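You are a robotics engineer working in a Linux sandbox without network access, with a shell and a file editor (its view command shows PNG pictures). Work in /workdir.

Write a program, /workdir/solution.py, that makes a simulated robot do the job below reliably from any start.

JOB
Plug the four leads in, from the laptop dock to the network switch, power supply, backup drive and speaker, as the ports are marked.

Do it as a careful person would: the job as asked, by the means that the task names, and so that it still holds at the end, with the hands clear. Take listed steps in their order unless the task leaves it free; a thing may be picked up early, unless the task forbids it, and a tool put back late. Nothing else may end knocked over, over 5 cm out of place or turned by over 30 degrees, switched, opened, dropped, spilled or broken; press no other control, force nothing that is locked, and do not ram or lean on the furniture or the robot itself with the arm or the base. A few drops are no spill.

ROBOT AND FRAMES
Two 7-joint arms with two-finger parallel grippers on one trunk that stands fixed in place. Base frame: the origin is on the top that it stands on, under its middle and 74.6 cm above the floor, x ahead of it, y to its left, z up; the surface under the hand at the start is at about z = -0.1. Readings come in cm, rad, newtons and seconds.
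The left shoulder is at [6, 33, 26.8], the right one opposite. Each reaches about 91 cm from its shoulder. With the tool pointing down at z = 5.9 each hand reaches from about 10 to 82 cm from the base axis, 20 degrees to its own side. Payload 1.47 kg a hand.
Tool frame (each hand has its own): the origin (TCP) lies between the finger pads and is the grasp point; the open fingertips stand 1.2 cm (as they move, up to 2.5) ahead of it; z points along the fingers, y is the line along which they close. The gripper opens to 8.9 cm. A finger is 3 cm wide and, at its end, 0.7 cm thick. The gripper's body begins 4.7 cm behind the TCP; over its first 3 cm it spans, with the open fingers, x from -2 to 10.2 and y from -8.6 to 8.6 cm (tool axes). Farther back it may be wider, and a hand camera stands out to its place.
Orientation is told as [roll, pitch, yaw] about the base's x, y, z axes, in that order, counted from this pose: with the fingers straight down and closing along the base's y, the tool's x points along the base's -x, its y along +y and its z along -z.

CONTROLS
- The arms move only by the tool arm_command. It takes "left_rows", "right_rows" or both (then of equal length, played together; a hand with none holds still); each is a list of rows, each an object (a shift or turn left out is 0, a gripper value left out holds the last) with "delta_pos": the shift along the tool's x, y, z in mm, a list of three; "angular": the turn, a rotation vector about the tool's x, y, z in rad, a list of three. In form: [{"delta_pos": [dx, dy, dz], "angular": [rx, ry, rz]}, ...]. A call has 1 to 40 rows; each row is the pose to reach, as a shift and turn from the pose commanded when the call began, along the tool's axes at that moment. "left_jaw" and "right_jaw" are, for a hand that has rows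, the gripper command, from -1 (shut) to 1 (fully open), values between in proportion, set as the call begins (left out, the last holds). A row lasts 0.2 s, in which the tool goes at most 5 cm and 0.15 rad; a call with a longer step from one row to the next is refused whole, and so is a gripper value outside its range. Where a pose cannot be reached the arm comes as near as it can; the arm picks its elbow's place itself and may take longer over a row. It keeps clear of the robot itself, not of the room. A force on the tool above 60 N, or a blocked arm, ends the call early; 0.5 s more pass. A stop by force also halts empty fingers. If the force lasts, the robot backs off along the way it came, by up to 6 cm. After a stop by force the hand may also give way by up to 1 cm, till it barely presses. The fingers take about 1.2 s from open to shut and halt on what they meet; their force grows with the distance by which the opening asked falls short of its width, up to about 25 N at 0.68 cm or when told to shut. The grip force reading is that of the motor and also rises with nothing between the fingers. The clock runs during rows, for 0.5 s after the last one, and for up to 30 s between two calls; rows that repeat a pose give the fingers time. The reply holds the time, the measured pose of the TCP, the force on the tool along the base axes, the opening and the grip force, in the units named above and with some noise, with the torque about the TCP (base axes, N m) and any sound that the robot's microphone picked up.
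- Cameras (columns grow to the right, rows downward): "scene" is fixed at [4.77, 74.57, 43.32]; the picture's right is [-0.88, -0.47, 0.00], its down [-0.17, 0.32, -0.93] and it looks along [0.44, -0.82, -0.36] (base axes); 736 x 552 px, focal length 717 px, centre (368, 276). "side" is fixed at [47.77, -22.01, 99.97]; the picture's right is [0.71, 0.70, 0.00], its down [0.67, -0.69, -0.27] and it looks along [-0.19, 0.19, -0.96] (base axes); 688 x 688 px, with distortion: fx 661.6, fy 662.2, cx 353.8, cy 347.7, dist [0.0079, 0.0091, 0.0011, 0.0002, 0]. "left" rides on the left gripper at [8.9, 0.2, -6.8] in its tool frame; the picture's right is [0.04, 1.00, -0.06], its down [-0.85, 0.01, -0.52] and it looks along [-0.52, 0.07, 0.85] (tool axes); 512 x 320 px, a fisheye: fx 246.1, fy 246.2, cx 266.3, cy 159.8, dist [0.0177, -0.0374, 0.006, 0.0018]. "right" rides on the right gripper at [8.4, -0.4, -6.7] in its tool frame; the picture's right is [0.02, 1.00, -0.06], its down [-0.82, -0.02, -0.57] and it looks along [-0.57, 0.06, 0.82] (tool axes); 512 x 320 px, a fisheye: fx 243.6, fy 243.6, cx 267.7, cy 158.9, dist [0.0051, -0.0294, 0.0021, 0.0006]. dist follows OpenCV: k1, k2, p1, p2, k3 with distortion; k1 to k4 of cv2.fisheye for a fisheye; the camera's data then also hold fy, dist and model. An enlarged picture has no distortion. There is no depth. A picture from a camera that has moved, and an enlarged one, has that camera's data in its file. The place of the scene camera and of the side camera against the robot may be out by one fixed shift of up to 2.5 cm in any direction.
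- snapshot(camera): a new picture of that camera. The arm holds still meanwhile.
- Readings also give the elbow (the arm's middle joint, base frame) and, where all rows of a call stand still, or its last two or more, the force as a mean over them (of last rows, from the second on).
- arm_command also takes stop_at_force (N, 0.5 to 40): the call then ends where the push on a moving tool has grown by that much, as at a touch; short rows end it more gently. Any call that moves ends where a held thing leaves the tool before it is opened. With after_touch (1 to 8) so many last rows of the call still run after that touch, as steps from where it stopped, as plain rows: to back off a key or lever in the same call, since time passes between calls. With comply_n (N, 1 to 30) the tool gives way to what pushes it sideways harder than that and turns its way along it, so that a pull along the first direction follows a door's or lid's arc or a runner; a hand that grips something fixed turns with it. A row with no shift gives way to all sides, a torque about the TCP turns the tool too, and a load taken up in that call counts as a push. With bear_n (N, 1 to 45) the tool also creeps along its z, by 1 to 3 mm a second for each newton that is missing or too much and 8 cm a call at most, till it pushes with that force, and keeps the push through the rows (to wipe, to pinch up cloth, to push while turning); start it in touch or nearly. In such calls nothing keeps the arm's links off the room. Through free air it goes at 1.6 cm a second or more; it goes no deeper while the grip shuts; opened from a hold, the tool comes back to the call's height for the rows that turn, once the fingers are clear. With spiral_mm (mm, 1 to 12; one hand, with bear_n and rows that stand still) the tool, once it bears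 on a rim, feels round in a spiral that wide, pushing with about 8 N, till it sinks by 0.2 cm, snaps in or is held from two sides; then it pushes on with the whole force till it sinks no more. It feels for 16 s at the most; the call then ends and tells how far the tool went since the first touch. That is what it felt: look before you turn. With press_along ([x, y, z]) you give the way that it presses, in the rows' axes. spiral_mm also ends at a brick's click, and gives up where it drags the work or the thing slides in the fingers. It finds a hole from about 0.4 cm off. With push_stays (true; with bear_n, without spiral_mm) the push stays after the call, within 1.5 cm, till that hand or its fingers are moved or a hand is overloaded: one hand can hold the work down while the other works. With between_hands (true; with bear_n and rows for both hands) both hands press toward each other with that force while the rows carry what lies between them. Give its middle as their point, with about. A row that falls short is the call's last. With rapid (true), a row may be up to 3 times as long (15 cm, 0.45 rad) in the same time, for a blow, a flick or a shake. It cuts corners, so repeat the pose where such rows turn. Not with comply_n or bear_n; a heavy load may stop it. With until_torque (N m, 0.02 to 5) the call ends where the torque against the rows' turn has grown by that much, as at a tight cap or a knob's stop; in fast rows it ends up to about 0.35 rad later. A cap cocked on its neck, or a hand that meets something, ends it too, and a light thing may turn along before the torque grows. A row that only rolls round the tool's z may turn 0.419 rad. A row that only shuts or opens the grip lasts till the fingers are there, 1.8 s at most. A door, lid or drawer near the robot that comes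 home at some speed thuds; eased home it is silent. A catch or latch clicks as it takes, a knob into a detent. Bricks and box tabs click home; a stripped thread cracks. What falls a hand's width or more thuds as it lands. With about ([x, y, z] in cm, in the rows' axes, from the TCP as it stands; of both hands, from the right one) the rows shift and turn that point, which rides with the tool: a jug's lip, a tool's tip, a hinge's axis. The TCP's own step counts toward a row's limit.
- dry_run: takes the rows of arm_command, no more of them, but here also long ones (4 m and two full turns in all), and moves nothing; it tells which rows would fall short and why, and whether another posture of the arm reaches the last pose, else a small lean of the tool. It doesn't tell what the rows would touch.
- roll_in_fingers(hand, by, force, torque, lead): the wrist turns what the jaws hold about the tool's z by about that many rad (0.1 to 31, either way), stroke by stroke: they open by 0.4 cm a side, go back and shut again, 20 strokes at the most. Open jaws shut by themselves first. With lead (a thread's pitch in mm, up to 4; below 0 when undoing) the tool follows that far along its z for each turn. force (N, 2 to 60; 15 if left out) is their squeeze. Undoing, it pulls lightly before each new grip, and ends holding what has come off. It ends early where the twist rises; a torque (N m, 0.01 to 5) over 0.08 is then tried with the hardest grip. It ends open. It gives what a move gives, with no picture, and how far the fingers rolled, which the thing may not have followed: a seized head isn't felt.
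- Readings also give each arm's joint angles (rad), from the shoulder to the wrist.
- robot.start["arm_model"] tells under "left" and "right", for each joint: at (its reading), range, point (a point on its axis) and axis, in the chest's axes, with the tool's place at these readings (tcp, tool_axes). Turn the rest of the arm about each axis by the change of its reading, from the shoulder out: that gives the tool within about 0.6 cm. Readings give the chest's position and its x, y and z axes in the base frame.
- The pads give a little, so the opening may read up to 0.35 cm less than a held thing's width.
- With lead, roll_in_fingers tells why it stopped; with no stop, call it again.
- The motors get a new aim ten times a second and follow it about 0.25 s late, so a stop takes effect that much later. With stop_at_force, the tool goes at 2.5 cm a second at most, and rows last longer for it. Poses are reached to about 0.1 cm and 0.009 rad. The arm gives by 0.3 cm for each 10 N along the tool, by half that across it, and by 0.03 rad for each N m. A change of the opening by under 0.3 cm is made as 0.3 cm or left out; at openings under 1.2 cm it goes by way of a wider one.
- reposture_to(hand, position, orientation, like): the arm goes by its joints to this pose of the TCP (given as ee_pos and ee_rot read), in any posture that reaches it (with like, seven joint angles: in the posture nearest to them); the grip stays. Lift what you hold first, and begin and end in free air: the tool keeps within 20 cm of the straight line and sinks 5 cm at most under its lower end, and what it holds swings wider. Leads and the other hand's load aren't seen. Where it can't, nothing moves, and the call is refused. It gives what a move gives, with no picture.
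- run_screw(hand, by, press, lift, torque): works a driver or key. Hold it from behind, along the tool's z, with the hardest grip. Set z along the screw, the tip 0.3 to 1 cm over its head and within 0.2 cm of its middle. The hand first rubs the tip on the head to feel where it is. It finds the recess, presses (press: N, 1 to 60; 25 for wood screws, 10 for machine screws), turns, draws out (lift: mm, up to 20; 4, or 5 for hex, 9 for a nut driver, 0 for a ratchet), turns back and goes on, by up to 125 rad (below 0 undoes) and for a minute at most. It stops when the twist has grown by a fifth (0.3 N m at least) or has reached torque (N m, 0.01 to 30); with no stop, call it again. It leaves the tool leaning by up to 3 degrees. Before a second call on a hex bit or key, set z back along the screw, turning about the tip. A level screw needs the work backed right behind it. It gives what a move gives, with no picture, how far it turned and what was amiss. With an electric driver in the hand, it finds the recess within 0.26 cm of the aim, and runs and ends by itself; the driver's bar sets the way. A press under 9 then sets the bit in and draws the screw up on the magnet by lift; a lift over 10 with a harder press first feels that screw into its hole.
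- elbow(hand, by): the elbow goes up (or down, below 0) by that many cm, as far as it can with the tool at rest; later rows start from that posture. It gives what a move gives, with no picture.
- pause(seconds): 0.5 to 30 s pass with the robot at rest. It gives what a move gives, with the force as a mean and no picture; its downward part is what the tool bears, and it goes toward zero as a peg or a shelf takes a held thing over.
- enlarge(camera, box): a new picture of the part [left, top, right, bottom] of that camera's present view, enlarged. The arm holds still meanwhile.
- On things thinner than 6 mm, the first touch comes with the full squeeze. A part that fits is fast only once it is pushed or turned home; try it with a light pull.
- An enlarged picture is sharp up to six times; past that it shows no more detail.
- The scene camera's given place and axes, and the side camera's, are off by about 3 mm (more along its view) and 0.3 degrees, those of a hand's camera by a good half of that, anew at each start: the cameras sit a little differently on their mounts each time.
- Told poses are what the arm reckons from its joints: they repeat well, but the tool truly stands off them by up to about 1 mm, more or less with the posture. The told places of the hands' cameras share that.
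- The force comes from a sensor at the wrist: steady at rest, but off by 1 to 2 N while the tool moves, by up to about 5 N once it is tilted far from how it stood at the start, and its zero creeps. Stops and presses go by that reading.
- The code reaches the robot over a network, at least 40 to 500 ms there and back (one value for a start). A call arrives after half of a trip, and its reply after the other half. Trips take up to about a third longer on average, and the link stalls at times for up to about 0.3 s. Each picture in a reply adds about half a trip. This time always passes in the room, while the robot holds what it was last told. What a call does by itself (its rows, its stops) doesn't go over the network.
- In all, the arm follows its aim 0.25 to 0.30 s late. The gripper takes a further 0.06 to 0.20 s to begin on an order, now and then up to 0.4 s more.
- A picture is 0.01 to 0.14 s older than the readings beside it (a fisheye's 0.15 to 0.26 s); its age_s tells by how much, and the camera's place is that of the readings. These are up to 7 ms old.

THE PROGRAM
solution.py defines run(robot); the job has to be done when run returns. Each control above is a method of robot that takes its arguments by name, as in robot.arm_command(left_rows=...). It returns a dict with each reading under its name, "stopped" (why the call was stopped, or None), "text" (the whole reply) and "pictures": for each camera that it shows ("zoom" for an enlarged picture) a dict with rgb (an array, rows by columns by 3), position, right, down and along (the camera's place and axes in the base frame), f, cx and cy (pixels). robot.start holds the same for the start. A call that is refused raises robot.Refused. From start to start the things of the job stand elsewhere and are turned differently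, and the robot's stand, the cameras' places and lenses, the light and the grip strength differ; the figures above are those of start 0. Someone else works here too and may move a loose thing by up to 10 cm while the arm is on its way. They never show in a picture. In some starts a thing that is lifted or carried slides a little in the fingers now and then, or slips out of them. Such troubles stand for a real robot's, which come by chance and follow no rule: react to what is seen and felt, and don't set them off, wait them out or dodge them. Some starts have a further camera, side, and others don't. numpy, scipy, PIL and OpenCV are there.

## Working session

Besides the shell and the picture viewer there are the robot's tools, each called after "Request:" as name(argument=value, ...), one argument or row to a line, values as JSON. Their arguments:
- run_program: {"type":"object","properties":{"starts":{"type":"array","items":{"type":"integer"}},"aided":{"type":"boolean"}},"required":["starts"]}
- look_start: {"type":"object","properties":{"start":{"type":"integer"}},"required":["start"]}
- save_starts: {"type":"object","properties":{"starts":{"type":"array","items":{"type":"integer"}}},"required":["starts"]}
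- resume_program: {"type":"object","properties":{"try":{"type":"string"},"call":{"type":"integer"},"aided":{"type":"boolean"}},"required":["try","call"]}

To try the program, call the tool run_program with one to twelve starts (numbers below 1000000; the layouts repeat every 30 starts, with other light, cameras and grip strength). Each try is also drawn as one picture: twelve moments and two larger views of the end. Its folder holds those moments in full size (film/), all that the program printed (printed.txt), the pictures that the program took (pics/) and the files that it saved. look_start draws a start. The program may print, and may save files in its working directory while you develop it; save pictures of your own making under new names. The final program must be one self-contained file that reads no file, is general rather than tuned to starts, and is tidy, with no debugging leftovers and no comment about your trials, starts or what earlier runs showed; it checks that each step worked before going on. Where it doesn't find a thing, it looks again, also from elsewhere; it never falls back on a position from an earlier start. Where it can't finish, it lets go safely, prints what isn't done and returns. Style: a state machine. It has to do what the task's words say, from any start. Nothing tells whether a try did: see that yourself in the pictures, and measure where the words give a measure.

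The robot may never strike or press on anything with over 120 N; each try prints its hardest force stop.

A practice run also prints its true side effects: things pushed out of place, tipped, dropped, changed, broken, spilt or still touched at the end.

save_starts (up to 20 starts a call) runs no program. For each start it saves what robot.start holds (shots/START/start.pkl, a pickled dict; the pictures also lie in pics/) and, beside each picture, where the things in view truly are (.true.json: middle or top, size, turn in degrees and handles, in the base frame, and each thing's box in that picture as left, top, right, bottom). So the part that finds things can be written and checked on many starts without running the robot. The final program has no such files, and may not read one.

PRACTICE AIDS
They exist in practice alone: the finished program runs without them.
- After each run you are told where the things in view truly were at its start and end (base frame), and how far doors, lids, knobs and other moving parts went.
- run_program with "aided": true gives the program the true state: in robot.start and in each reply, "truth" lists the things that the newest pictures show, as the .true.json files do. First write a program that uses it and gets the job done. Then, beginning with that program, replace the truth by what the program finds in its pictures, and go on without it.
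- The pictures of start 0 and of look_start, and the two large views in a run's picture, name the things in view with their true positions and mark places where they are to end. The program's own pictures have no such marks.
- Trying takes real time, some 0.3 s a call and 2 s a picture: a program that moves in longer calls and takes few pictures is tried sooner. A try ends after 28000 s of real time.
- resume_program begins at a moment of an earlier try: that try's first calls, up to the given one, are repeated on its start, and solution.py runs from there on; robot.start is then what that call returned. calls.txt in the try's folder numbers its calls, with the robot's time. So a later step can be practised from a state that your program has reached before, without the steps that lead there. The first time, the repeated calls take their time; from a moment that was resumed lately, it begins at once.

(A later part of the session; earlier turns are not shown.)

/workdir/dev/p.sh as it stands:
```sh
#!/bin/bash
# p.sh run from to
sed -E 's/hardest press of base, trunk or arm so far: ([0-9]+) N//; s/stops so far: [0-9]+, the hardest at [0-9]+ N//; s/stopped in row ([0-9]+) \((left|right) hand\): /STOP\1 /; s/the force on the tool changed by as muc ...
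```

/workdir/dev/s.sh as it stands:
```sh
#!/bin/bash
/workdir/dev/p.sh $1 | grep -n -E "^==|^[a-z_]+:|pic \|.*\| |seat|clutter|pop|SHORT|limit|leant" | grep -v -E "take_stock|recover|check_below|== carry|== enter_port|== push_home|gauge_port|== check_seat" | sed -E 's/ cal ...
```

Request:
run_program(
  starts=[244,220,221,222,223,224,225,226,227,228,229],
)

```text
start 244: the program ran to its end; ended at 644 s after 405 calls; force stops 0; side effects: none; picture: runs/050_start244/film.png
truly, at the start (base frame, cm): network lead middle [27.7, 16.9, -0.4]; network plug middle [42.3, 5.0, 0.0], turned -66.0 degrees; network plug middle [34.8, 35.4, 0.0], turned -106.0 degrees; power lead middle [32.2, 23.1, -0.3]; power plug middle [33.3, 12.1, 0.0], turned -153.0 degrees; power plug middle [40.4, 23.2, 0.0], turned -153.0 degrees; drive lead middle [36.9, -13.4, -0.4]; drive plug middle [41.9, -10.2, -0.1], turned -167.0 degrees; drive plug middle [41.0, -25.0, -0.1], turned -137.0 degrees; sound lead middle [17.1, -10.0, -0.3]; sound plug middle [31.2, 5.3, 0.0], turned -106.0 degrees; sound plug middle [27.3, -26.1, 0.0], turned -107.0 degrees
truly, at the end (base frame, cm): network lead middle [34.1, 16.6, 0.3]; network plug middle [45.3, 2.8, 2.4], turned -93.0 degrees; network plug middle [47.0, 34.0, 2.4], turned -93.0 degrees; power lead middle [38.2, 13.2, 1.1]; power plug middle [45.2, 7.2, 2.4], turned -93.0 degrees; power plug middle [45.9, 19.6, 2.4], turned -93.0 degrees; drive lead middle [36.8, -12.2, 1.0]; drive plug middle [44.5, -5.9, 2.4], turned -94.0 degrees; drive plug middle [43.7, -18.3, 2.4], turned -93.0 degrees; sound lead middle [32.6, -14.7, 0.3]; sound plug middle [45.0, -1.6, 2.4], turned -92.0 degrees; sound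 plug middle [43.3, -32.8, 2.4], turned -94.0 degrees
.n.n.p.pF.d.dFF.s.s
END t 644 cpu 63; WANT 45.0,2.9 46.9,34.0 45.0,7.2 45.8,19.6 44.3,-5.9 43.6,-18.3 44.9,-1.5 43.1,-32.8 z2.4 x1

start 220: the program ran to its end; ended at 665 s after 329 calls; force stops 0; side effects: none; picture: runs/050_start220/film.png
truly, at the start (base frame, cm): network lead middle [29.9, 23.7, -0.6]; network plug middle [29.7, 9.3, -0.2], turned -88.0 degrees; network plug middle [49.2, 27.2, -0.2], turned -164.0 degrees; power lead middle [34.8, 20.1, -0.6]; power plug middle [38.3, 10.5, -0.3], turned -124.0 degrees; power plug middle [42.5, 20.0, -0.3], turned -144.0 degrees; drive lead middle [22.0, -17.5, -0.6]; drive plug middle [28.8, -7.1, -0.4], turned -53.0 degrees; drive plug middle [28.0, -25.4, -0.4], turned -88.0 degrees; sound lead middle [17.9, -16.0, -0.6]; sound plug middle [28.1, 2.6, -0.3], turned -91.0 degrees; sound plug middle [31.0, -35.2, -0.3], turned -130.0 degrees
truly, at the end (base frame, cm): network lead middle [33.9, 17.2, 0.1]; network plug middle [42.5, 0.4, 2.1], turned -105.0 degrees; network plug middle [50.5, 30.6, 2.1], turned -105.0 degrees; power lead middle [37.8, 12.7, 1.3]; power plug middle [43.4, 4.7, 2.1], turned -105.0 degrees; power plug middle [46.5, 16.7, 2.2], turned -104.0 degrees; drive lead middle [31.3, -12.1, 1.1]; drive plug middle [40.0, -8.1, 2.1], turned -104.0 degrees; drive plug middle [36.8, -20.1, 2.2], turned -105.0 degrees; sound lead middle [25.1, -17.1, 0.1]; sound plug middle [41.5, -3.9, 2.1], turned -105.0 degrees; sound plug middle [33.4, -34.2, 2.1], turned -103.0 degrees
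.nF.n.p.p.d.d.s.sRs
END t 665 cpu 50; WANT 42.5,0.4 50.4,30.7 43.3,4.8 46.5,16.8 39.9,-8.0 36.8,-20.0 41.4,-3.8 33.5,-34.1 z2.2 x1

start 221: the program ran to its end; ended at 645 s after 274 calls; force stops 0; side effects: none; picture: runs/050_start221/film.png
truly, at the start (base frame, cm): network lead middle [25.4, 24.5, -0.5]; network plug middle [32.6, 3.4, -0.1], turned -140.0 degrees; network plug middle [36.3, 32.2, -0.1], turned -163.0 degrees; power lead middle [29.1, 15.6, -0.5]; power plug middle [33.9, 10.8, -0.2], turned -83.0 degrees; power plug middle [36.3, 13.5, -0.2], turned -151.0 degrees; drive lead middle [28.2, -11.2, -0.5]; drive plug middle [37.8, -7.8, -0.3], turned -93.0 degrees; drive plug middle [33.6, -16.9, -0.3], turned -91.0 degrees; sound lead middle [19.0, -18.0, -0.5]; sound plug middle [33.7, -5.7, -0.2], turned -89.0 degrees; sound plug middle [29.6, -37.8, -0.2], turned -125.0 degrees
truly, at the end (base frame, cm): network lead middle [35.6, 15.7, 0.2]; network plug middle [44.8, -0.3, 2.2], turned -100.0 degrees; network plug middle [50.4, 30.5, 2.2], turned -100.0 degrees; power lead middle [39.2, 11.6, 1.0]; power plug middle [45.3, 4.1, 2.2], turned -101.0 degrees; power plug middle [47.5, 16.3, 2.2], turned -100.0 degrees; drive lead middle [34.5, -13.6, 1.2]; drive plug middle [42.9, -8.9, 2.2], turned -100.0 degrees; drive plug middle [40.6, -21.1, 2.2], turned -100.0 degrees; sound lead middle [28.8, -17.0, 0.3]; sound plug middle [44.0, -4.6, 2.2], turned -100.0 degrees; sound plug middle [38.3, -35.4, 2.3], turned -100.0 degrees
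.n.n.p.p.d.d.s.sRs
END t 645 cpu 36; WANT 44.6,-0.3 50.3,30.5 45.1,4.1 47.4,16.3 42.7,-8.9 40.5,-21.1 43.9,-4.6 38.3,-35.3 z2.3 x1

start 222: the program ran to its end; ended at 971 s after 454 calls; force stops 0; side effects: none; picture: runs/050_start222/film.png
truly, at the start (base frame, cm): network lead middle [20.8, 40.9, 0.0]; network plug middle [24.5, 23.5, 0.5], turned -66.0 degrees; network plug middle [37.8, 55.6, 0.5], turned -98.0 degrees; power lead middle [25.0, 34.3, 0.1]; power plug middle [31.0, 27.6, 0.4], turned -88.0 degrees; power plug middle [33.4, 38.6, 0.4], turned -118.0 degrees; drive lead middle [34.3, 6.0, 0.0]; drive plug middle [43.3, 8.8, 0.3], turned -107.0 degrees; drive plug middle [40.2, -0.9, 0.3], turned -108.0 degrees; sound lead middle [31.4, 4.0, 0.0]; sound plug middle [42.5, 27.5, 0.4], turned -49.0 degrees; sound plug middle [38.5, -12.4, 0.4], turned -47.0 degrees
truly, at the end (base frame, cm): network lead middle [33.7, 35.7, 1.6]; network plug middle [44.1, 22.0, 2.8], turned -83.0 degrees; network plug middle [40.4, 53.2, 2.8], turned -83.0 degrees; power lead middle [35.3, 31.3, 1.4]; power plug middle [43.3, 26.4, 2.8], turned -83.0 degrees; power plug middle [41.9, 38.7, 2.8], turned -82.0 degrees; drive lead middle [38.3, 6.0, 2.0]; drive plug middle [44.9, 13.3, 2.8], turned -83.0 degrees; drive plug middle [46.3, 1.0, 2.9], turned -82.0 degrees; sound lead middle [34.3, 1.6, 0.7]; sound plug middle [44.7, 17.7, 2.9], turned -83.0 degrees; sound plug middle [48.4, -13.4, 2.8], turned -83.0 degrees
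.n.nF.F.sRsCF.s.p.p.d.d
free_plug: the sound lead caught on the way; pick: the fingers came down on something; END t 970 cpu 62; WANT 43.9,22.1 40.2,53.1 43.2,26.4 41.7,38.7 44.7,13.3 46.1,1.0 44.6,17.7 48.2,-13.4 z2.9 x1

start 223: the program ran to its end; ended at 707 s after 376 calls; force stops 0; side effects: none; picture: runs/050_start223/film.png
truly, at the start (base frame, cm): network lead middle [26.2, 34.1, -0.1]; network plug middle [24.6, 12.7, 0.3], turned -166.0 degrees; network plug middle [40.4, 33.7, 0.3], turned -127.0 degrees; power lead middle [43.8, 24.1, -0.1]; power plug middle [48.9, 15.3, 0.3], turned -147.0 degrees; power plug middle [52.2, 26.3, 0.3], turned -108.0 degrees; drive lead middle [30.3, -8.0, -0.1]; drive plug middle [35.5, -4.0, 0.2], turned -122.0 degrees; drive plug middle [38.1, -15.2, 0.2], turned -108.0 degrees; sound lead middle [21.1, -10.2, -0.1]; sound plug middle [36.8, 1.3, 0.3], turned -120.0 degrees; sound plug middle [28.2, -25.4, 0.3], turned -73.0 degrees
truly, at the end (base frame, cm): network lead middle [39.7, 23.0, 0.6]; network plug middle [48.7, 4.9, 2.7], turned -97.0 degrees; network plug middle [52.5, 35.9, 2.6], turned -97.0 degrees; power lead middle [42.3, 16.1, 1.6]; power plug middle [49.0, 9.3, 2.6], turned -97.0 degrees; power plug middle [50.4, 21.6, 2.8], turned -97.0 degrees; drive lead middle [39.8, -9.7, 1.3]; drive plug middle [47.3, -3.8, 2.6], turned -97.0 degrees; drive plug middle [45.7, -16.1, 2.5], turned -96.0 degrees; sound lead middle [33.8, -13.1, 0.6]; sound plug middle [48.2, 0.5, 2.6], turned -97.0 degrees; sound plug middle [44.3, -30.6, 2.6], turned -97.0 degrees
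.n.nF.pF.p.d.d.sF.sRs
END t 707 cpu 54; WANT 48.4,4.9 52.3,35.9 48.8,9.3 50.3,21.6 47.1,-3.8 45.6,-16.1 48.0,0.5 44.2,-30.6 z2.8 x1

start 224: the program ran to its end; ended at 628 s after 329 calls; force stops 0; side effects: none; picture: runs/050_start224/film.png
truly, at the start (base frame, cm): network lead middle [26.7, 14.8, -0.3]; network plug middle [42.5, 1.0, 0.1], turned -79.0 degrees; network plug middle [34.9, 32.2, 0.1], turned -37.0 degrees; power lead middle [35.7, 13.8, -0.3]; power plug middle [42.8, 6.9, 0.1], turned -123.0 degrees; power plug middle [42.6, 22.2, 0.1], turned -57.0 degrees; drive lead middle [25.2, -3.2, -0.3]; drive plug middle [30.8, -4.0, 0.0], turned -173.0 degrees; drive plug middle [28.5, -13.3, 0.0], turned -133.0 degrees; sound lead middle [17.7, -10.1, -0.2]; sound plug middle [36.3, -1.2, 0.1], turned -95.0 degrees; sound plug middle [24.0, -24.0, 0.1], turned -120.0 degrees
truly, at the end (base frame, cm): network lead middle [35.2, 21.3, 0.4]; network plug middle [45.4, 3.1, 2.4], turned -94.0 degrees; network plug middle [47.9, 34.3, 2.5], turned -94.0 degrees; power lead middle [38.7, 13.7, 1.1]; power plug middle [45.5, 7.5, 2.4], turned -94.0 degrees; power plug middle [46.5, 19.9, 2.5], turned -94.0 degrees; drive lead middle [36.7, -11.2, 0.9]; drive plug middle [44.4, -5.7, 2.4], turned -94.0 degrees; drive plug middle [43.5, -18.0, 2.4], turned -94.0 degrees; sound lead middle [32.0, -16.3, 0.4]; sound plug middle [45.1, -1.3, 2.5], turned -94.0 degrees; sound plug middle [42.7, -32.5, 2.4], turned -95.0 degrees
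.p.p.p.n.n.d.d.s.sRs
enter_port: the power plug did not find its port; END t 628 cpu 53; WANT 45.1,3.1 47.7,34.3 45.4,7.5 46.4,19.9 44.2,-5.7 43.3,-18.0 45.0,-1.3 42.5,-32.5 z2.5 x1

start 225: the program ran to its end; ended at 641 s after 316 calls; force stops 0; side effects: none; picture: runs/050_start225/film.png
truly, at the start (base frame, cm): network lead middle [25.9, 24.2, -0.4]; network plug middle [27.5, 4.8, 0.0], turned -99.0 degrees; network plug middle [46.7, 35.6, 0.0], turned -78.0 degrees; power lead middle [43.9, 22.4, -0.3]; power plug middle [50.9, 14.3, 0.0], turned -128.0 degrees; power plug middle [51.3, 26.6, 0.0], turned -104.0 degrees; drive lead middle [36.1, -15.8, -0.4]; drive plug middle [41.1, -3.6, -0.1], turned -37.0 degrees; drive plug middle [42.3, -23.0, -0.1], turned -68.0 degrees; sound lead middle [23.5, -14.0, -0.4]; sound plug middle [34.4, 4.2, 0.0], turned -69.0 degrees; sound plug middle [37.2, -30.8, 0.0], turned -116.0 degrees
truly, at the end (base frame, cm): network lead middle [38.2, 21.4, 0.4]; network plug middle [49.0, 3.9, 2.4], turned -96.0 degrees; network plug middle [52.7, 35.0, 2.4], turned -97.0 degrees; power lead middle [42.7, 15.2, 1.2]; power plug middle [49.2, 8.3, 2.4], turned -97.0 degrees; power plug middle [50.7, 20.6, 2.4], turned -97.0 degrees; drive lead middle [39.7, -9.7, 1.1]; drive plug middle [47.6, -4.8, 2.4], turned -97.0 degrees; drive plug middle [46.1, -17.1, 2.4], turned -97.0 degrees; sound lead middle [34.4, -14.6, 0.4]; sound plug middle [48.5, -0.5, 2.4], turned -97.0 degrees; sound plug middle [44.8, -31.5, 2.4], turned -98.0 degrees
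.n.nF.pF.p.d.d.s.sRs
END t 641 cpu 46; WANT 48.7,4.0 52.4,34.9 48.9,8.3 50.4,20.6 47.4,-4.7 46.1,-17.0 48.4,-0.4 44.7,-31.4 z2.4 x1

start 226: the program ran to its end; ended at 597 s after 350 calls; force stops 0; side effects: none; picture: runs/050_start226/film.png
truly, at the start (base frame, cm): network lead middle [24.6, 24.6, -0.7]; network plug middle [32.8, 9.3, -0.3], turned -59.0 degrees; network plug middle [35.4, 39.2, -0.3], turned -146.0 degrees; power lead middle [28.2, 7.5, -0.2]; power plug middle [36.4, 2.9, -0.3], turned -82.0 degrees; power plug middle [33.5, 17.4, -0.3], turned -55.0 degrees; drive lead middle [30.1, -16.9, -0.7]; drive plug middle [35.7, -9.2, -0.4], turned -51.0 degrees; drive plug middle [36.7, -15.9, -0.4], turned -30.0 degrees; sound lead middle [25.1, -14.2, -0.7]; sound plug middle [35.1, 0.4, -0.3], turned -109.0 degrees; sound plug middle [38.2, -33.5, -0.3], turned -105.0 degrees
truly, at the end (base frame, cm): network lead middle [28.0, 18.9, -0.1]; network plug middle [40.8, 3.3, 2.0], turned -89.0 degrees; network plug middle [40.5, 34.6, 2.0], turned -90.0 degrees; power lead middle [33.3, 13.0, 0.9]; power plug middle [40.5, 7.7, 1.9], turned -89.0 degrees; power plug middle [40.4, 20.1, 2.0], turned -89.0 degrees; drive lead middle [33.3, -11.3, 0.6]; drive plug middle [40.6, -5.5, 2.0], turned -89.0 degrees; drive plug middle [40.7, -17.9, 2.0], turned -89.0 degrees; sound lead middle [28.4, -16.4, 0.1]; sound plug middle [40.9, -1.1, 2.0], turned -89.0 degrees; sound plug middle [41.2, -32.4, 2.1], turned -89.0 degrees
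F.p.p.F.n.n.d.d.s.sRs
pick: the fingers came down on something; END t 598 cpu 60; WANT 40.6,3.3 40.3,34.6 40.4,7.7 40.2,20.1 40.4,-5.6 40.5,-17.9 40.7,-1.1 41.0,-32.4 z2.2 x1

start 227: the program ran to its end; ended at 737 s after 357 calls; force stops 0; side effects: none; picture: runs/050_start227/film.png
truly, at the start (base frame, cm): network lead middle [19.2, 14.3, 0.2]; network plug middle [29.8, -1.4, 0.6], turned -117.0 degrees; network plug middle [34.9, 27.1, 0.6], turned -95.0 degrees; power lead middle [31.0, 17.4, 0.2]; power plug middle [28.8, 7.4, 0.5], turned -158.0 degrees; power plug middle [39.1, 14.4, 0.5], turned -128.0 degrees; drive lead middle [27.4, -15.5, 0.2]; drive plug middle [37.7, -8.5, 0.4], turned -69.0 degrees; drive plug middle [30.8, -21.9, 0.4], turned -98.0 degrees; sound lead middle [18.8, -30.3, 0.2]; sound plug middle [17.4, -7.5, 0.5], turned -16.0 degrees; sound plug middle [33.4, -40.1, 0.5], turned -67.0 degrees
truly, at the end (base frame, cm): network lead middle [28.3, 10.5, 1.0]; network plug middle [39.6, -5.5, 2.9], turned -95.0 degrees; network plug middle [42.0, 25.7, 2.9], turned -94.0 degrees; power lead middle [33.3, 6.6, 1.8]; power plug middle [39.7, -1.1, 2.9], turned -94.0 degrees; power plug middle [40.6, 11.2, 2.9], turned -94.0 degrees; drive lead middle [31.0, -20.5, 2.2]; drive plug middle [38.6, -14.3, 2.9], turned -93.0 degrees; drive plug middle [37.7, -26.6, 3.0], turned -94.0 degrees; sound lead middle [27.1, -24.4, 0.9]; sound plug middle [39.3, -9.9, 2.9], turned -94.0 degrees; sound plug middle [36.9, -41.2, 2.9], turned -93.0 degrees
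F.d.d.n.n.p.p.sFF.sRs
END t 737 cpu 54; WANT 39.5,-5.5 41.8,25.7 39.5,-1.1 40.4,11.2 38.5,-14.2 37.7,-26.7 39.2,-9.9 36.9,-41.2 z3.0 x1

start 228: the program ran to its end; ended at 562 s after 316 calls; force stops 0; side effects: none; picture: runs/050_start228/film.png
truly, at the start (base frame, cm): network lead middle [30.9, 25.6, -0.4]; network plug middle [42.8, 13.1, 0.0], turned -100.0 degrees; network plug middle [43.2, 45.2, 0.0], turned -61.0 degrees; power lead middle [28.1, 16.2, -0.2]; power plug middle [34.0, 7.2, 0.0], turned -108.0 degrees; power plug middle [36.2, 22.4, 0.0], turned -99.0 degrees; drive lead middle [33.1, -13.8, -0.4]; drive plug middle [42.5, -8.5, -0.1], turned -98.0 degrees; drive plug middle [37.3, -21.4, -0.1], turned -81.0 degrees; sound lead middle [25.3, -14.6, -0.4]; sound plug middle [42.4, 0.3, 0.0], turned -63.0 degrees; sound plug middle [32.4, -31.6, 0.0], turned -99.0 degrees
truly, at the end (base frame, cm): network lead middle [35.0, 23.8, 0.4]; network plug middle [46.3, 8.4, 2.4], turned -95.0 degrees; network plug middle [48.7, 39.6, 2.4], turned -94.0 degrees; power lead middle [39.4, 19.4, 1.5]; power plug middle [46.3, 12.8, 2.4], turned -94.0 degrees; power plug middle [47.3, 25.2, 2.4], turned -94.0 degrees; drive lead middle [37.5, -5.5, 1.3]; drive plug middle [45.3, -0.3, 2.4], turned -95.0 degrees; drive plug middle [44.3, -12.7, 2.4], turned -94.0 degrees; sound lead middle [32.4, -10.3, 0.4]; sound plug middle [46.0, 4.0, 2.4], turned -94.0 degrees; sound plug middle [43.5, -27.2, 2.4], turned -95.0 degrees
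.n.n.p.p.s.sRsF.d.d
END t 562 cpu 48; WANT 46.0,8.4 48.4,39.6 46.1,12.9 47.1,25.2 45.1,-0.3 44.2,-12.7 45.8,4.0 43.4,-27.2 z2.5 x1

start 229: the program ran to its end; ended at 547 s after 284 calls; force stops 0; side effects: none; picture: runs/050_start229/film.png
truly, at the start (base frame, cm): network lead middle [24.3, 16.3, 0.1]; network plug middle [41.1, 5.5, 0.5], turned -72.0 degrees; network plug middle [33.7, 30.4, 0.5], turned -97.0 degrees; power lead middle [25.6, 18.4, 0.1]; power plug middle [26.7, 15.0, 0.4], turned -57.0 degrees; power plug middle [37.2, 18.7, 0.4], turned -108.0 degrees; drive lead middle [31.1, -12.6, 0.1]; drive plug middle [38.8, -4.7, 0.3], turned -59.0 degrees; drive plug middle [36.7, -14.4, 0.3], turned -47.0 degrees; sound lead middle [18.6, -16.3, 0.1]; sound plug middle [30.2, -1.4, 0.4], turned -82.0 degrees; sound plug middle [33.0, -30.8, 0.4], turned -84.0 degrees
truly, at the end (base frame, cm): network lead middle [29.6, 20.2, 0.8]; network plug middle [42.7, 5.3, 2.8], turned -89.0 degrees; network plug middle [42.0, 36.6, 2.8], turned -89.0 degrees; power lead middle [34.8, 16.0, 1.5]; power plug middle [42.3, 9.7, 2.8], turned -88.0 degrees; power plug middle [42.0, 22.1, 2.8], turned -88.0 degrees; drive lead middle [35.3, -9.9, 1.6]; drive plug middle [42.5, -3.6, 2.8], turned -86.0 degrees; drive plug middle [42.9, -15.9, 2.7], turned -89.0 degrees; sound lead middle [30.6, -14.1, 0.8]; sound plug middle [42.8, 0.9, 2.8], turned -89.0 degrees; sound plug middle [43.4, -30.4, 2.8], turned -89.0 degrees
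.n.n.p.p.d.d.s.sRs
END t 547 cpu 39; WANT 42.3,5.0 41.7,36.5 42.1,9.7 41.9,22.1 42.4,-3.5 42.7,-15.9 42.7,0.9 43.4,-30.4 z2.9 x1
```

```bash
cd /workdir && cp -r parts old/parts_050; tail -2 solution.py
```

```text
ONLY=None; LIMIT=1000
LIMIT=2200
```

Request:
run_program(
  starts=[230,231,232,233,234,235,236,237,238,239],
)

```text
start 230: the program ran to its end; ended at 606 s after 327 calls; force stops 0; side effects: none; picture: runs/051_start230/film.png
truly, at the start (base frame, cm): network lead middle [26.3, 13.7, -0.3]; network plug middle [40.6, 2.0, 0.1], turned -43.0 degrees; network plug middle [32.0, 36.2, 0.1], turned -57.0 degrees; power lead middle [27.3, 15.6, -0.2]; power plug middle [31.2, 7.4, 0.1], turned -94.0 degrees; power plug middle [36.5, 18.9, 0.1], turned -108.0 degrees; drive lead middle [27.6, -11.4, -0.1]; drive plug middle [36.3, -8.7, 0.0], turned -113.0 degrees; drive plug middle [32.7, -20.2, 0.0], turned -119.0 degrees; sound lead middle [27.9, -19.4, -0.2]; sound plug middle [38.5, -3.1, 0.1], turned -94.0 degrees; sound plug middle [42.0, -34.0, 0.1], turned -91.0 degrees
truly, at the end (base frame, cm): network lead middle [27.6, 15.5, 0.5]; network plug middle [42.2, 2.9, 2.5], turned -80.0 degrees; network plug middle [36.9, 33.8, 2.5], turned -80.0 degrees; power lead middle [33.0, 12.9, 1.5]; power plug middle [41.2, 7.2, 2.5], turned -80.0 degrees; power plug middle [39.1, 19.5, 2.5], turned -81.0 degrees; drive lead middle [37.2, -13.1, 1.3]; drive plug middle [43.4, -5.8, 2.5], turned -80.0 degrees; drive plug middle [45.5, -18.0, 2.5], turned -81.0 degrees; sound lead middle [35.3, -20.6, 0.6]; sound plug middle [43.0, -1.4, 2.5], turned -80.0 degrees; sound plug middle [48.3, -32.2, 2.5], turned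 -80.0 degrees
F.n.n.p.p.d.d.s.sRs
END t 606 cpu 42; WANT 42.0,2.9 36.7,33.8 41.0,7.3 39.0,19.5 43.2,-5.8 45.4,-18.0 42.9,-1.4 48.2,-32.2 z2.6 x1

start 231: the program ran to its end; ended at 591 s after 325 calls; force stops 0; side effects: none; picture: runs/051_start231/film.png
truly, at the start (base frame, cm): network lead middle [27.6, 17.9, -0.1]; network plug middle [36.9, 6.7, 0.3], turned -62.0 degrees; network plug middle [42.3, 34.0, 0.3], turned -46.0 degrees; power lead middle [38.9, 26.0, -0.1]; power plug middle [39.3, 16.8, 0.2], turned -158.0 degrees; power plug middle [48.2, 24.9, 0.2], turned -124.0 degrees; drive lead middle [33.6, -3.6, 0.0]; drive plug middle [42.1, 1.6, 0.1], turned -100.0 degrees; drive plug middle [39.9, -10.6, 0.1], turned -100.0 degrees; sound lead middle [29.1, -19.0, -0.1]; sound plug middle [36.2, -5.1, 0.3], turned -127.0 degrees; sound plug middle [44.7, -28.2, 0.2], turned -61.0 degrees
truly, at the end (base frame, cm): network lead middle [34.6, 18.4, 0.7]; network plug middle [46.7, 2.5, 2.6], turned -92.0 degrees; network plug middle [47.5, 33.8, 2.7], turned -91.0 degrees; power lead middle [39.8, 13.1, 1.4]; power plug middle [46.5, 6.9, 2.6], turned -92.0 degrees; power plug middle [46.9, 19.3, 2.6], turned -91.0 degrees; drive lead middle [38.6, -12.6, 1.5]; drive plug middle [46.1, -6.3, 2.6], turned -92.0 degrees; drive plug middle [45.8, -18.7, 2.6], turned -91.0 degrees; sound lead middle [33.4, -17.6, 0.6]; sound plug middle [46.6, -1.9, 2.6], turned -92.0 degrees; sound plug middle [45.7, -33.2, 2.6], turned -92.0 degrees
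.d.d.n.n.pF.p.sF.sRs
END t 591 cpu 48; WANT 46.5,2.5 47.4,33.8 46.4,6.8 46.7,19.2 46.0,-6.3 45.7,-18.7 46.5,-2.0 45.7,-33.2 z2.8 x1

start 232: the program ran to its end; ended at 2237 s after 1239 calls; force stops 3, the hardest at 80 N; side effects: none; picture: runs/051_start232/film.png
truly, at the start (base frame, cm): network lead middle [45.2, 6.7, 2.5]; network plug middle [60.4, -3.9, 0.5], turned -63.0 degrees; network plug middle [46.6, 24.4, 0.5], turned -65.0 degrees; power lead middle [36.7, 10.9, 0.4]; power plug middle [46.4, 4.0, 0.4], turned -120.0 degrees; power plug middle [40.7, 13.4, 0.5], turned -123.0 degrees; drive lead middle [31.8, -10.6, 0.1]; drive plug middle [39.7, -12.3, 0.3], turned -154.0 degrees; drive plug middle [32.3, -21.2, 0.3], turned -149.0 degrees; sound lead middle [31.0, -13.4, 0.1]; sound plug middle [43.0, -1.3, 0.4], turned -146.0 degrees; sound plug middle [41.5, -27.1, 0.4], turned -69.0 degrees
truly, at the end (base frame, cm): network lead middle [44.2, 16.4, 0.7]; network plug middle [63.0, 8.9, 0.6], turned 23.0 degrees; network plug middle [47.5, 32.8, 2.8], turned -89.0 degrees; power lead middle [38.6, 17.5, 1.8]; power plug middle [47.4, 18.4, 2.8], turned 91.0 degrees; power plug middle [35.4, 24.9, 0.5], turned -146.0 degrees; drive lead middle [40.4, -13.5, 1.9]; drive plug middle [47.7, -7.2, 2.8], turned -89.0 degrees; drive plug middle [47.9, -19.6, 2.9], turned -89.0 degrees; sound lead middle [35.5, -18.8, 0.8]; sound plug middle [48.0, -2.8, 2.8], turned -89.0 degrees; sound plug middle [48.4, -34.1, 2.8], turned -90.0 degrees
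F.nCFCFFFFCFF.p.p.d.d.s.sRsCFFFCFFFFCFCFCFFRRpFF
free_plug: the network lead caught on the way x5; free_plug: there is no room to take the network lead x13; free_plug: the fingers came down on something; regrip: the fingers shut to 0.0 cm; Not done: the network lead is not plugged into the laptop dock.; Not done: the power lead is not plugged into the laptop dock.; END t 2237 cpu 195; WANT 47.7,1.5 47.3,32.8 47.3,5.9 47.2,18.3 47.6,-7.2 47.8,-19.6 48.0,-2.9 48.3,-34.1 z2.9 x1

start 233: the program ran to its end; ended at 940 s after 498 calls; force stops 0; side effects: none; picture: runs/051_start233/film.png
truly, at the start (base frame, cm): network lead middle [26.1, 14.5, -0.2]; network plug middle [41.2, -2.3, 0.2], turned -91.0 degrees; network plug middle [34.1, 25.5, 0.2], turned -112.0 degrees; power lead middle [28.9, 14.1, -0.1]; power plug middle [29.3, 6.1, 0.2], turned -142.0 degrees; power plug middle [39.0, 11.5, 0.2], turned -104.0 degrees; drive lead middle [26.8, -14.2, 0.0]; drive plug middle [27.7, -4.4, 0.1], turned -31.0 degrees; drive plug middle [36.2, -16.8, 0.1], turned -121.0 degrees; sound lead middle [30.1, -20.3, -0.1]; sound plug middle [38.5, -12.5, 0.2], turned -145.0 degrees; sound plug middle [43.7, -37.6, 0.2], turned -138.0 degrees
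truly, at the end (base frame, cm): network lead middle [31.2, 15.6, 0.6]; network plug middle [44.4, 0.6, 2.6], turned -87.0 degrees; network plug middle [42.6, 31.8, 2.6], turned -86.0 degrees; power lead middle [36.2, 10.9, 1.2]; power plug middle [43.9, 4.9, 2.6], turned -86.0 degrees; power plug middle [43.2, 17.3, 2.6], turned -87.0 degrees; drive lead middle [37.8, -15.2, 1.1]; drive plug middle [44.7, -8.3, 2.6], turned -86.0 degrees; drive plug middle [45.4, -20.6, 2.6], turned -87.0 degrees; sound lead middle [33.5, -19.9, 0.5]; sound plug middle [44.8, -3.9, 2.6], turned -87.0 degrees; sound plug middle [46.6, -35.1, 2.6], turned -87.0 degrees
.n.nFFFFFFFF.p.d.dF.sF.sRsF.p
free_plug: the fingers came down on something x8; END t 940 cpu 105; WANT 44.3,0.6 42.4,31.7 43.7,4.8 43.0,17.2 44.5,-8.3 45.3,-20.6 44.7,-3.8 46.5,-35.1 z2.7 x1

start 234: the program ran to its end; ended at 664 s after 328 calls; force stops 0; side effects: none; picture: runs/051_start234/film.png
truly, at the start (base frame, cm): network lead middle [29.4, 17.9, -0.1]; network plug middle [32.3, 2.2, 0.3], turned -55.0 degrees; network plug middle [45.8, 30.9, 0.3], turned -137.0 degrees; power lead middle [33.2, 13.9, -0.1]; power plug middle [42.4, 7.2, 0.2], turned -121.0 degrees; power plug middle [37.7, 19.8, 0.2], turned -101.0 degrees; drive lead middle [30.0, -8.0, -0.1]; drive plug middle [42.1, -5.2, 0.1], turned -92.0 degrees; drive plug middle [29.7, -17.3, 0.1], turned -145.0 degrees; sound lead middle [32.7, -13.8, 0.0]; sound plug middle [46.4, 1.2, 0.2], turned -97.0 degrees; sound plug middle [45.3, -29.3, 0.2], turned -111.0 degrees
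truly, at the end (base frame, cm): network lead middle [34.7, 17.6, 0.6]; network plug middle [47.7, 2.3, 2.6], turned -89.0 degrees; network plug middle [47.3, 33.6, 2.6], turned -89.0 degrees; power lead middle [40.2, 12.1, 1.4]; power plug middle [47.4, 6.7, 2.6], turned -89.0 degrees; power plug middle [47.2, 19.0, 2.6], turned -89.0 degrees; drive lead middle [40.5, -13.7, 1.0]; drive plug middle [47.5, -6.5, 2.6], turned -89.0 degrees; drive plug middle [47.7, -18.9, 2.5], turned -89.0 degrees; sound lead middle [35.8, -19.5, 0.5]; sound plug middle [47.8, -2.1, 2.6], turned -89.0 degrees; sound plug middle [48.2, -33.4, 2.6], turned -89.0 degrees
.s.sRs.nF.n.p.p.dF.d
END t 664 cpu 51; WANT 47.6,2.3 47.1,33.6 47.3,6.7 47.1,19.1 47.5,-6.5 47.7,-18.9 47.8,-2.1 48.2,-33.4 z2.7 x1

start 235: the program ran to its end; ended at 688 s after 354 calls; force stops 0; side effects: none; picture: runs/051_start235/film.png
truly, at the start (base frame, cm): network lead middle [19.9, 5.2, 0.1]; network plug middle [36.9, -9.8, 0.5], turned -54.0 degrees; network plug middle [19.4, 23.6, 0.5], turned -59.0 degrees; power lead middle [31.5, 10.5, 0.1]; power plug middle [37.6, 8.3, 0.4], turned -27.0 degrees; power plug middle [35.3, 21.2, 0.4], turned -69.0 degrees; drive lead middle [42.6, -24.2, 0.1]; drive plug middle [45.5, -19.3, 0.3], turned -84.0 degrees; drive plug middle [53.3, -25.3, 0.3], turned -62.0 degrees; sound lead middle [35.4, -21.2, 0.1]; sound plug middle [44.7, -6.7, 0.4], turned -87.0 degrees; sound plug middle [50.8, -36.9, 0.4], turned -88.0 degrees
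truly, at the end (base frame, cm): network lead middle [30.2, 13.4, 0.7]; network plug middle [45.6, -1.0, 2.8], turned -76.0 degrees; network plug middle [38.1, 29.4, 2.8], turned -76.0 degrees; power lead middle [36.0, 6.8, 1.5]; power plug middle [44.3, 3.2, 2.9], turned -77.0 degrees; power plug middle [41.3, 15.3, 2.9], turned -77.0 degrees; drive lead middle [41.8, -17.2, 1.7]; drive plug middle [47.4, -9.6, 2.8], turned -75.0 degrees; drive plug middle [50.4, -21.7, 2.8], turned -75.0 degrees; sound lead middle [38.3, -22.4, 0.8]; sound plug middle [46.7, -5.2, 2.8], turned -76.0 degrees; sound plug middle [54.3, -35.6, 2.8], turned -76.0 degrees
.nF.n.p.p.s.sRs.dF.d
END t 688 cpu 58; WANT 45.4,-1.1 37.8,29.4 44.1,3.2 41.1,15.3 47.3,-9.7 50.3,-21.7 46.6,-5.4 54.1,-35.7 z2.9 x1

start 236: the program ran to its end; ended at 740 s after 370 calls; force stops 0; side effects: none; picture: runs/051_start236/film.png
truly, at the start (base frame, cm): network lead middle [22.5, 35.8, -0.3]; network plug middle [37.8, 19.3, 0.1], turned -118.0 degrees; network plug middle [29.7, 51.3, 0.1], turned -120.0 degrees; power lead middle [28.7, 32.9, -0.3]; power plug middle [37.7, 29.3, 0.1], turned -82.0 degrees; power plug middle [34.9, 38.0, 0.1], turned -95.0 degrees; drive lead middle [34.5, -0.1, -0.3]; drive plug middle [36.9, 4.2, 0.0], turned -121.0 degrees; drive plug middle [45.0, -6.0, 0.0], turned -90.0 degrees; sound lead middle [27.8, -5.8, -0.3]; sound plug middle [40.2, 10.5, 0.1], turned -102.0 degrees; sound plug middle [37.7, -20.5, 0.1], turned -54.0 degrees
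truly, at the end (base frame, cm): network lead middle [31.9, 32.4, 0.4]; network plug middle [45.5, 18.8, 2.4], turned -85.0 degrees; network plug middle [42.9, 50.1, 2.5], turned -85.0 degrees; power lead middle [37.0, 28.6, 1.4]; power plug middle [44.9, 23.2, 2.4], turned -85.0 degrees; power plug middle [43.8, 35.6, 2.4], turned -85.0 degrees; drive lead middle [39.4, 3.7, 0.9]; drive plug middle [46.0, 10.1, 2.4], turned -86.0 degrees; drive plug middle [47.0, -2.3, 2.3], turned -85.0 degrees; sound lead middle [34.7, -2.5, 0.4]; sound plug middle [45.9, 14.5, 2.5], turned -85.0 degrees; sound plug middle [48.6, -16.7, 2.4], turned -85.0 degrees
.n.n.p.p.dF.d.sRsF.s
END t 740 cpu 50; WANT 45.4,18.8 42.7,50.0 44.8,23.2 43.7,35.6 45.9,10.1 47.0,-2.4 45.9,14.5 48.5,-16.8 z2.5 x1

start 237: the program ran to its end; ended at 619 s after 283 calls; force stops 0; side effects: none; picture: runs/051_start237/film.png
truly, at the start (base frame, cm): network lead middle [27.3, 22.1, -0.1]; network plug middle [42.4, 4.5, 0.3], turned -91.0 degrees; network plug middle [33.3, 40.5, 0.3], turned -115.0 degrees; power lead middle [31.9, 18.4, 0.0]; power plug middle [42.3, 13.1, 0.3], turned -112.0 degrees; power plug middle [35.7, 24.6, 0.3], turned -86.0 degrees; drive lead middle [38.1, -14.3, -0.1]; drive plug middle [40.7, -2.1, 0.2], turned -26.0 degrees; drive plug middle [43.8, -17.9, 0.2], turned -20.0 degrees; sound lead middle [25.8, -19.7, -0.1]; sound plug middle [34.9, -4.7, 0.3], turned -65.0 degrees; sound plug middle [41.0, -32.7, 0.3], turned -100.0 degrees
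truly, at the end (base frame, cm): network lead middle [28.9, 17.4, 0.6]; network plug middle [45.0, 5.9, 2.7], turned -75.0 degrees; network plug middle [37.0, 36.2, 2.7], turned -75.0 degrees; power lead middle [35.1, 14.1, 1.4]; power plug middle [43.6, 10.1, 2.7], turned -75.0 degrees; power plug middle [40.5, 22.1, 2.7], turned -75.0 degrees; drive lead middle [41.4, -9.4, 1.4]; drive plug middle [46.9, -2.6, 2.7], turned -75.0 degrees; drive plug middle [49.9, -14.7, 2.8], turned -76.0 degrees; sound lead middle [38.4, -15.6, 0.7]; sound plug middle [46.1, 1.7, 2.7], turned -75.0 degrees; sound plug middle [54.1, -28.6, 2.7], turned -75.0 degrees
.n.n.p.p.d.d.s.sRs
END t 619 cpu 43; WANT 44.8,5.8 36.9,36.1 43.4,10.0 40.3,22.0 46.7,-2.7 50.0,-14.7 46.0,1.7 53.9,-28.6 z2.8 x1

start 238: the program ran to its end; ended at 643 s after 359 calls; force stops 0; side effects: none; picture: runs/051_start238/film.png
truly, at the start (base frame, cm): network lead middle [25.9, 18.3, 0.3]; network plug middle [25.9, -2.2, 0.7], turned -137.0 degrees; network plug middle [45.2, 26.8, 0.5], turned -64.0 degrees; power lead middle [35.6, 17.6, 0.1]; power plug middle [36.9, 7.5, 0.5], turned -126.0 degrees; power plug middle [45.9, 19.3, 0.5], turned -123.0 degrees; drive lead middle [25.0, -12.8, 0.1]; drive plug middle [33.1, -7.3, 0.4], turned -102.0 degrees; drive plug middle [31.4, -17.2, 0.4], turned -70.0 degrees; sound lead middle [19.5, -13.5, 0.2]; sound plug middle [28.1, 4.5, 0.5], turned -87.0 degrees; sound plug middle [35.7, -25.2, 0.5], turned -87.0 degrees
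truly, at the end (base frame, cm): network lead middle [35.7, 16.3, 0.8]; network plug middle [45.0, -0.5, 2.9], turned -99.0 degrees; network plug middle [50.0, 30.4, 2.9], turned -99.0 degrees; power lead middle [39.1, 11.2, 1.8]; power plug middle [45.4, 3.9, 2.9], turned -99.0 degrees; power plug middle [47.4, 16.1, 2.8], turned -99.0 degrees; drive lead middle [35.0, -14.3, 1.8]; drive plug middle [43.3, -9.1, 2.8], turned -99.0 degrees; drive plug middle [41.3, -21.4, 2.9], turned -98.0 degrees; sound lead middle [29.3, -18.7, 0.9]; sound plug middle [44.3, -4.9, 2.9], turned -99.0 degrees; sound plug middle [39.4, -35.8, 2.9], turned -99.0 degrees
.n.n.p.p.d.dF.s.sRs
END t 643 cpu 46; WANT 44.7,-0.4 49.8,30.4 45.3,3.9 47.3,16.2 43.1,-9.0 41.2,-21.3 44.2,-4.8 39.2,-35.6 z3.0 x1

start 239: the program ran to its end; ended at 1997 s after 1315 calls; force stops 0; side effects: none; picture: runs/051_start239/film.png
truly, at the start (base frame, cm): network lead middle [20.5, 19.0, -0.2]; network plug middle [31.4, -1.1, 0.1], turned -126.0 degrees; network plug middle [34.1, 33.1, 0.1], turned -87.0 degrees; power lead middle [35.0, 24.1, -0.3]; power plug middle [39.2, 15.3, 0.1], turned -114.0 degrees; power plug middle [44.3, 26.6, 0.1], turned -114.0 degrees; drive lead middle [26.3, 3.7, -0.3]; drive plug middle [35.2, 7.5, 0.0], turned -106.0 degrees; drive plug middle [31.7, -4.4, 0.0], turned -106.0 degrees; sound lead middle [22.8, -7.3, -0.2]; sound plug middle [41.7, 5.4, 0.1], turned -115.0 degrees; sound plug middle [28.7, -23.1, 0.1], turned -115.0 degrees
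truly, at the end (base frame, cm): network lead middle [20.2, 17.6, -0.3]; network plug middle [32.6, 1.1, 0.4], turned -122.0 degrees; network plug middle [33.7, 32.7, 0.1], turned -77.0 degrees; power lead middle [38.3, 15.5, 1.5]; power plug middle [44.1, 7.7, 2.5], turned -104.0 degrees; power plug middle [47.0, 19.7, 2.5], turned -104.0 degrees; drive lead middle [32.4, -9.3, 1.0]; drive plug middle [40.9, -5.1, 2.4], turned -103.0 degrees; drive plug middle [38.0, -17.2, 2.4], turned -104.0 degrees; sound lead middle [26.5, -17.3, 0.5]; sound plug middle [42.3, -0.9, 2.5], turned -104.0 degrees; sound plug middle [34.9, -31.3, 2.5], turned -104.0 degrees
.s.sRsFFF.F.F.F.F.F.F.p.p.dFFFF.dF.FFFFFF
pick: the fingers shut to 1.72 cm; pick: the fingers shut to 1.89 cm x2; pick: the fingers shut to 1.81 cm; pick: the fingers shut to 1.85 cm x2; pick: the fingers shut to 1.91 cm; free_plug: the fingers shut to 1.95 cm x3; free_plug: the fingers came down on something x3; Not done: the network lead is not plugged into the laptop dock.; Not done: the network lead is not plugged into the network switch.; END t 1996 cpu 227; WANT 43.2,3.4 50.2,33.3 43.9,7.8 46.9,19.8 40.9,-5.1 38.0,-17.2 42.3,-0.9 34.9,-31.4 z2.6 x1
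```

```bash
cd /workdir && dev/s.sh 051_239 | grep -E "== (free_plug|pick|sight)|clutter|^[0-9]+:[a-z_]+:" | sed -n 7,50p | cut -c1-70 | paste - - ; python dev/holds.py 051_239 0,1,2,3,4,5,6,7
```

```text
158:== sight_plug c127 p43 network laptop dock	161: clutter 1.72
162:== free_plug c129 p44 network laptop dock	197:== sight_plug c161 p52 network laptop dock
200: clutter 1.15	201:== free_plug c163 p53 network laptop dock
251:== sight_plug c210 p69 network laptop dock	260: clutter 0.51
261:== free_plug c218 p73 network laptop dock	293:== sight_plug c247 p81 network laptop dock
302: clutter 0.20	303:== pick c255 p85 network laptop dock
310:pick: the fingers shut to 1.72 cm	334:== sight_plug c279 p92 network laptop dock
343: clutter 0.26	344:== free_plug c287 p96 network laptop dock
402:== sight_plug c342 p117 network laptop dock	411: clutter 0.06
412:== pick c350 p121 network laptop dock	419:pick: the fingers shut to 1.89 cm
446:== sight_plug c377 p130 network laptop dock	455: clutter 0.06
456:== free_plug c385 p134 network laptop dock	488:== sight_plug c414 p142 network laptop dock
497: clutter 0.06	498:== pick c422 p146 network laptop dock
505:pick: the fingers shut to 1.81 cm	529:== sight_plug c446 p153 network laptop dock
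538: clutter 0.06	539:== free_plug c454 p157 network laptop dock
574:== sight_plug c486 p167 network laptop dock	583: clutter 0.06
584:== pick c494 p171 network laptop dock	591:pick: the fingers shut to 1.85 cm
618:== sight_plug c521 p180 network laptop dock	627: clutter 0.06
628:== free_plug c529 p184 network laptop dock	663:== sight_plug c561 p194 network laptop dock
672: clutter 0.06	673:== pick c569 p198 network laptop dock
680:pick: the fingers shut to 1.89 cm	708:== sight_plug c597 p208 network laptop dock
717: clutter 0.06	718:== free_plug c605 p212 network laptop dock
```

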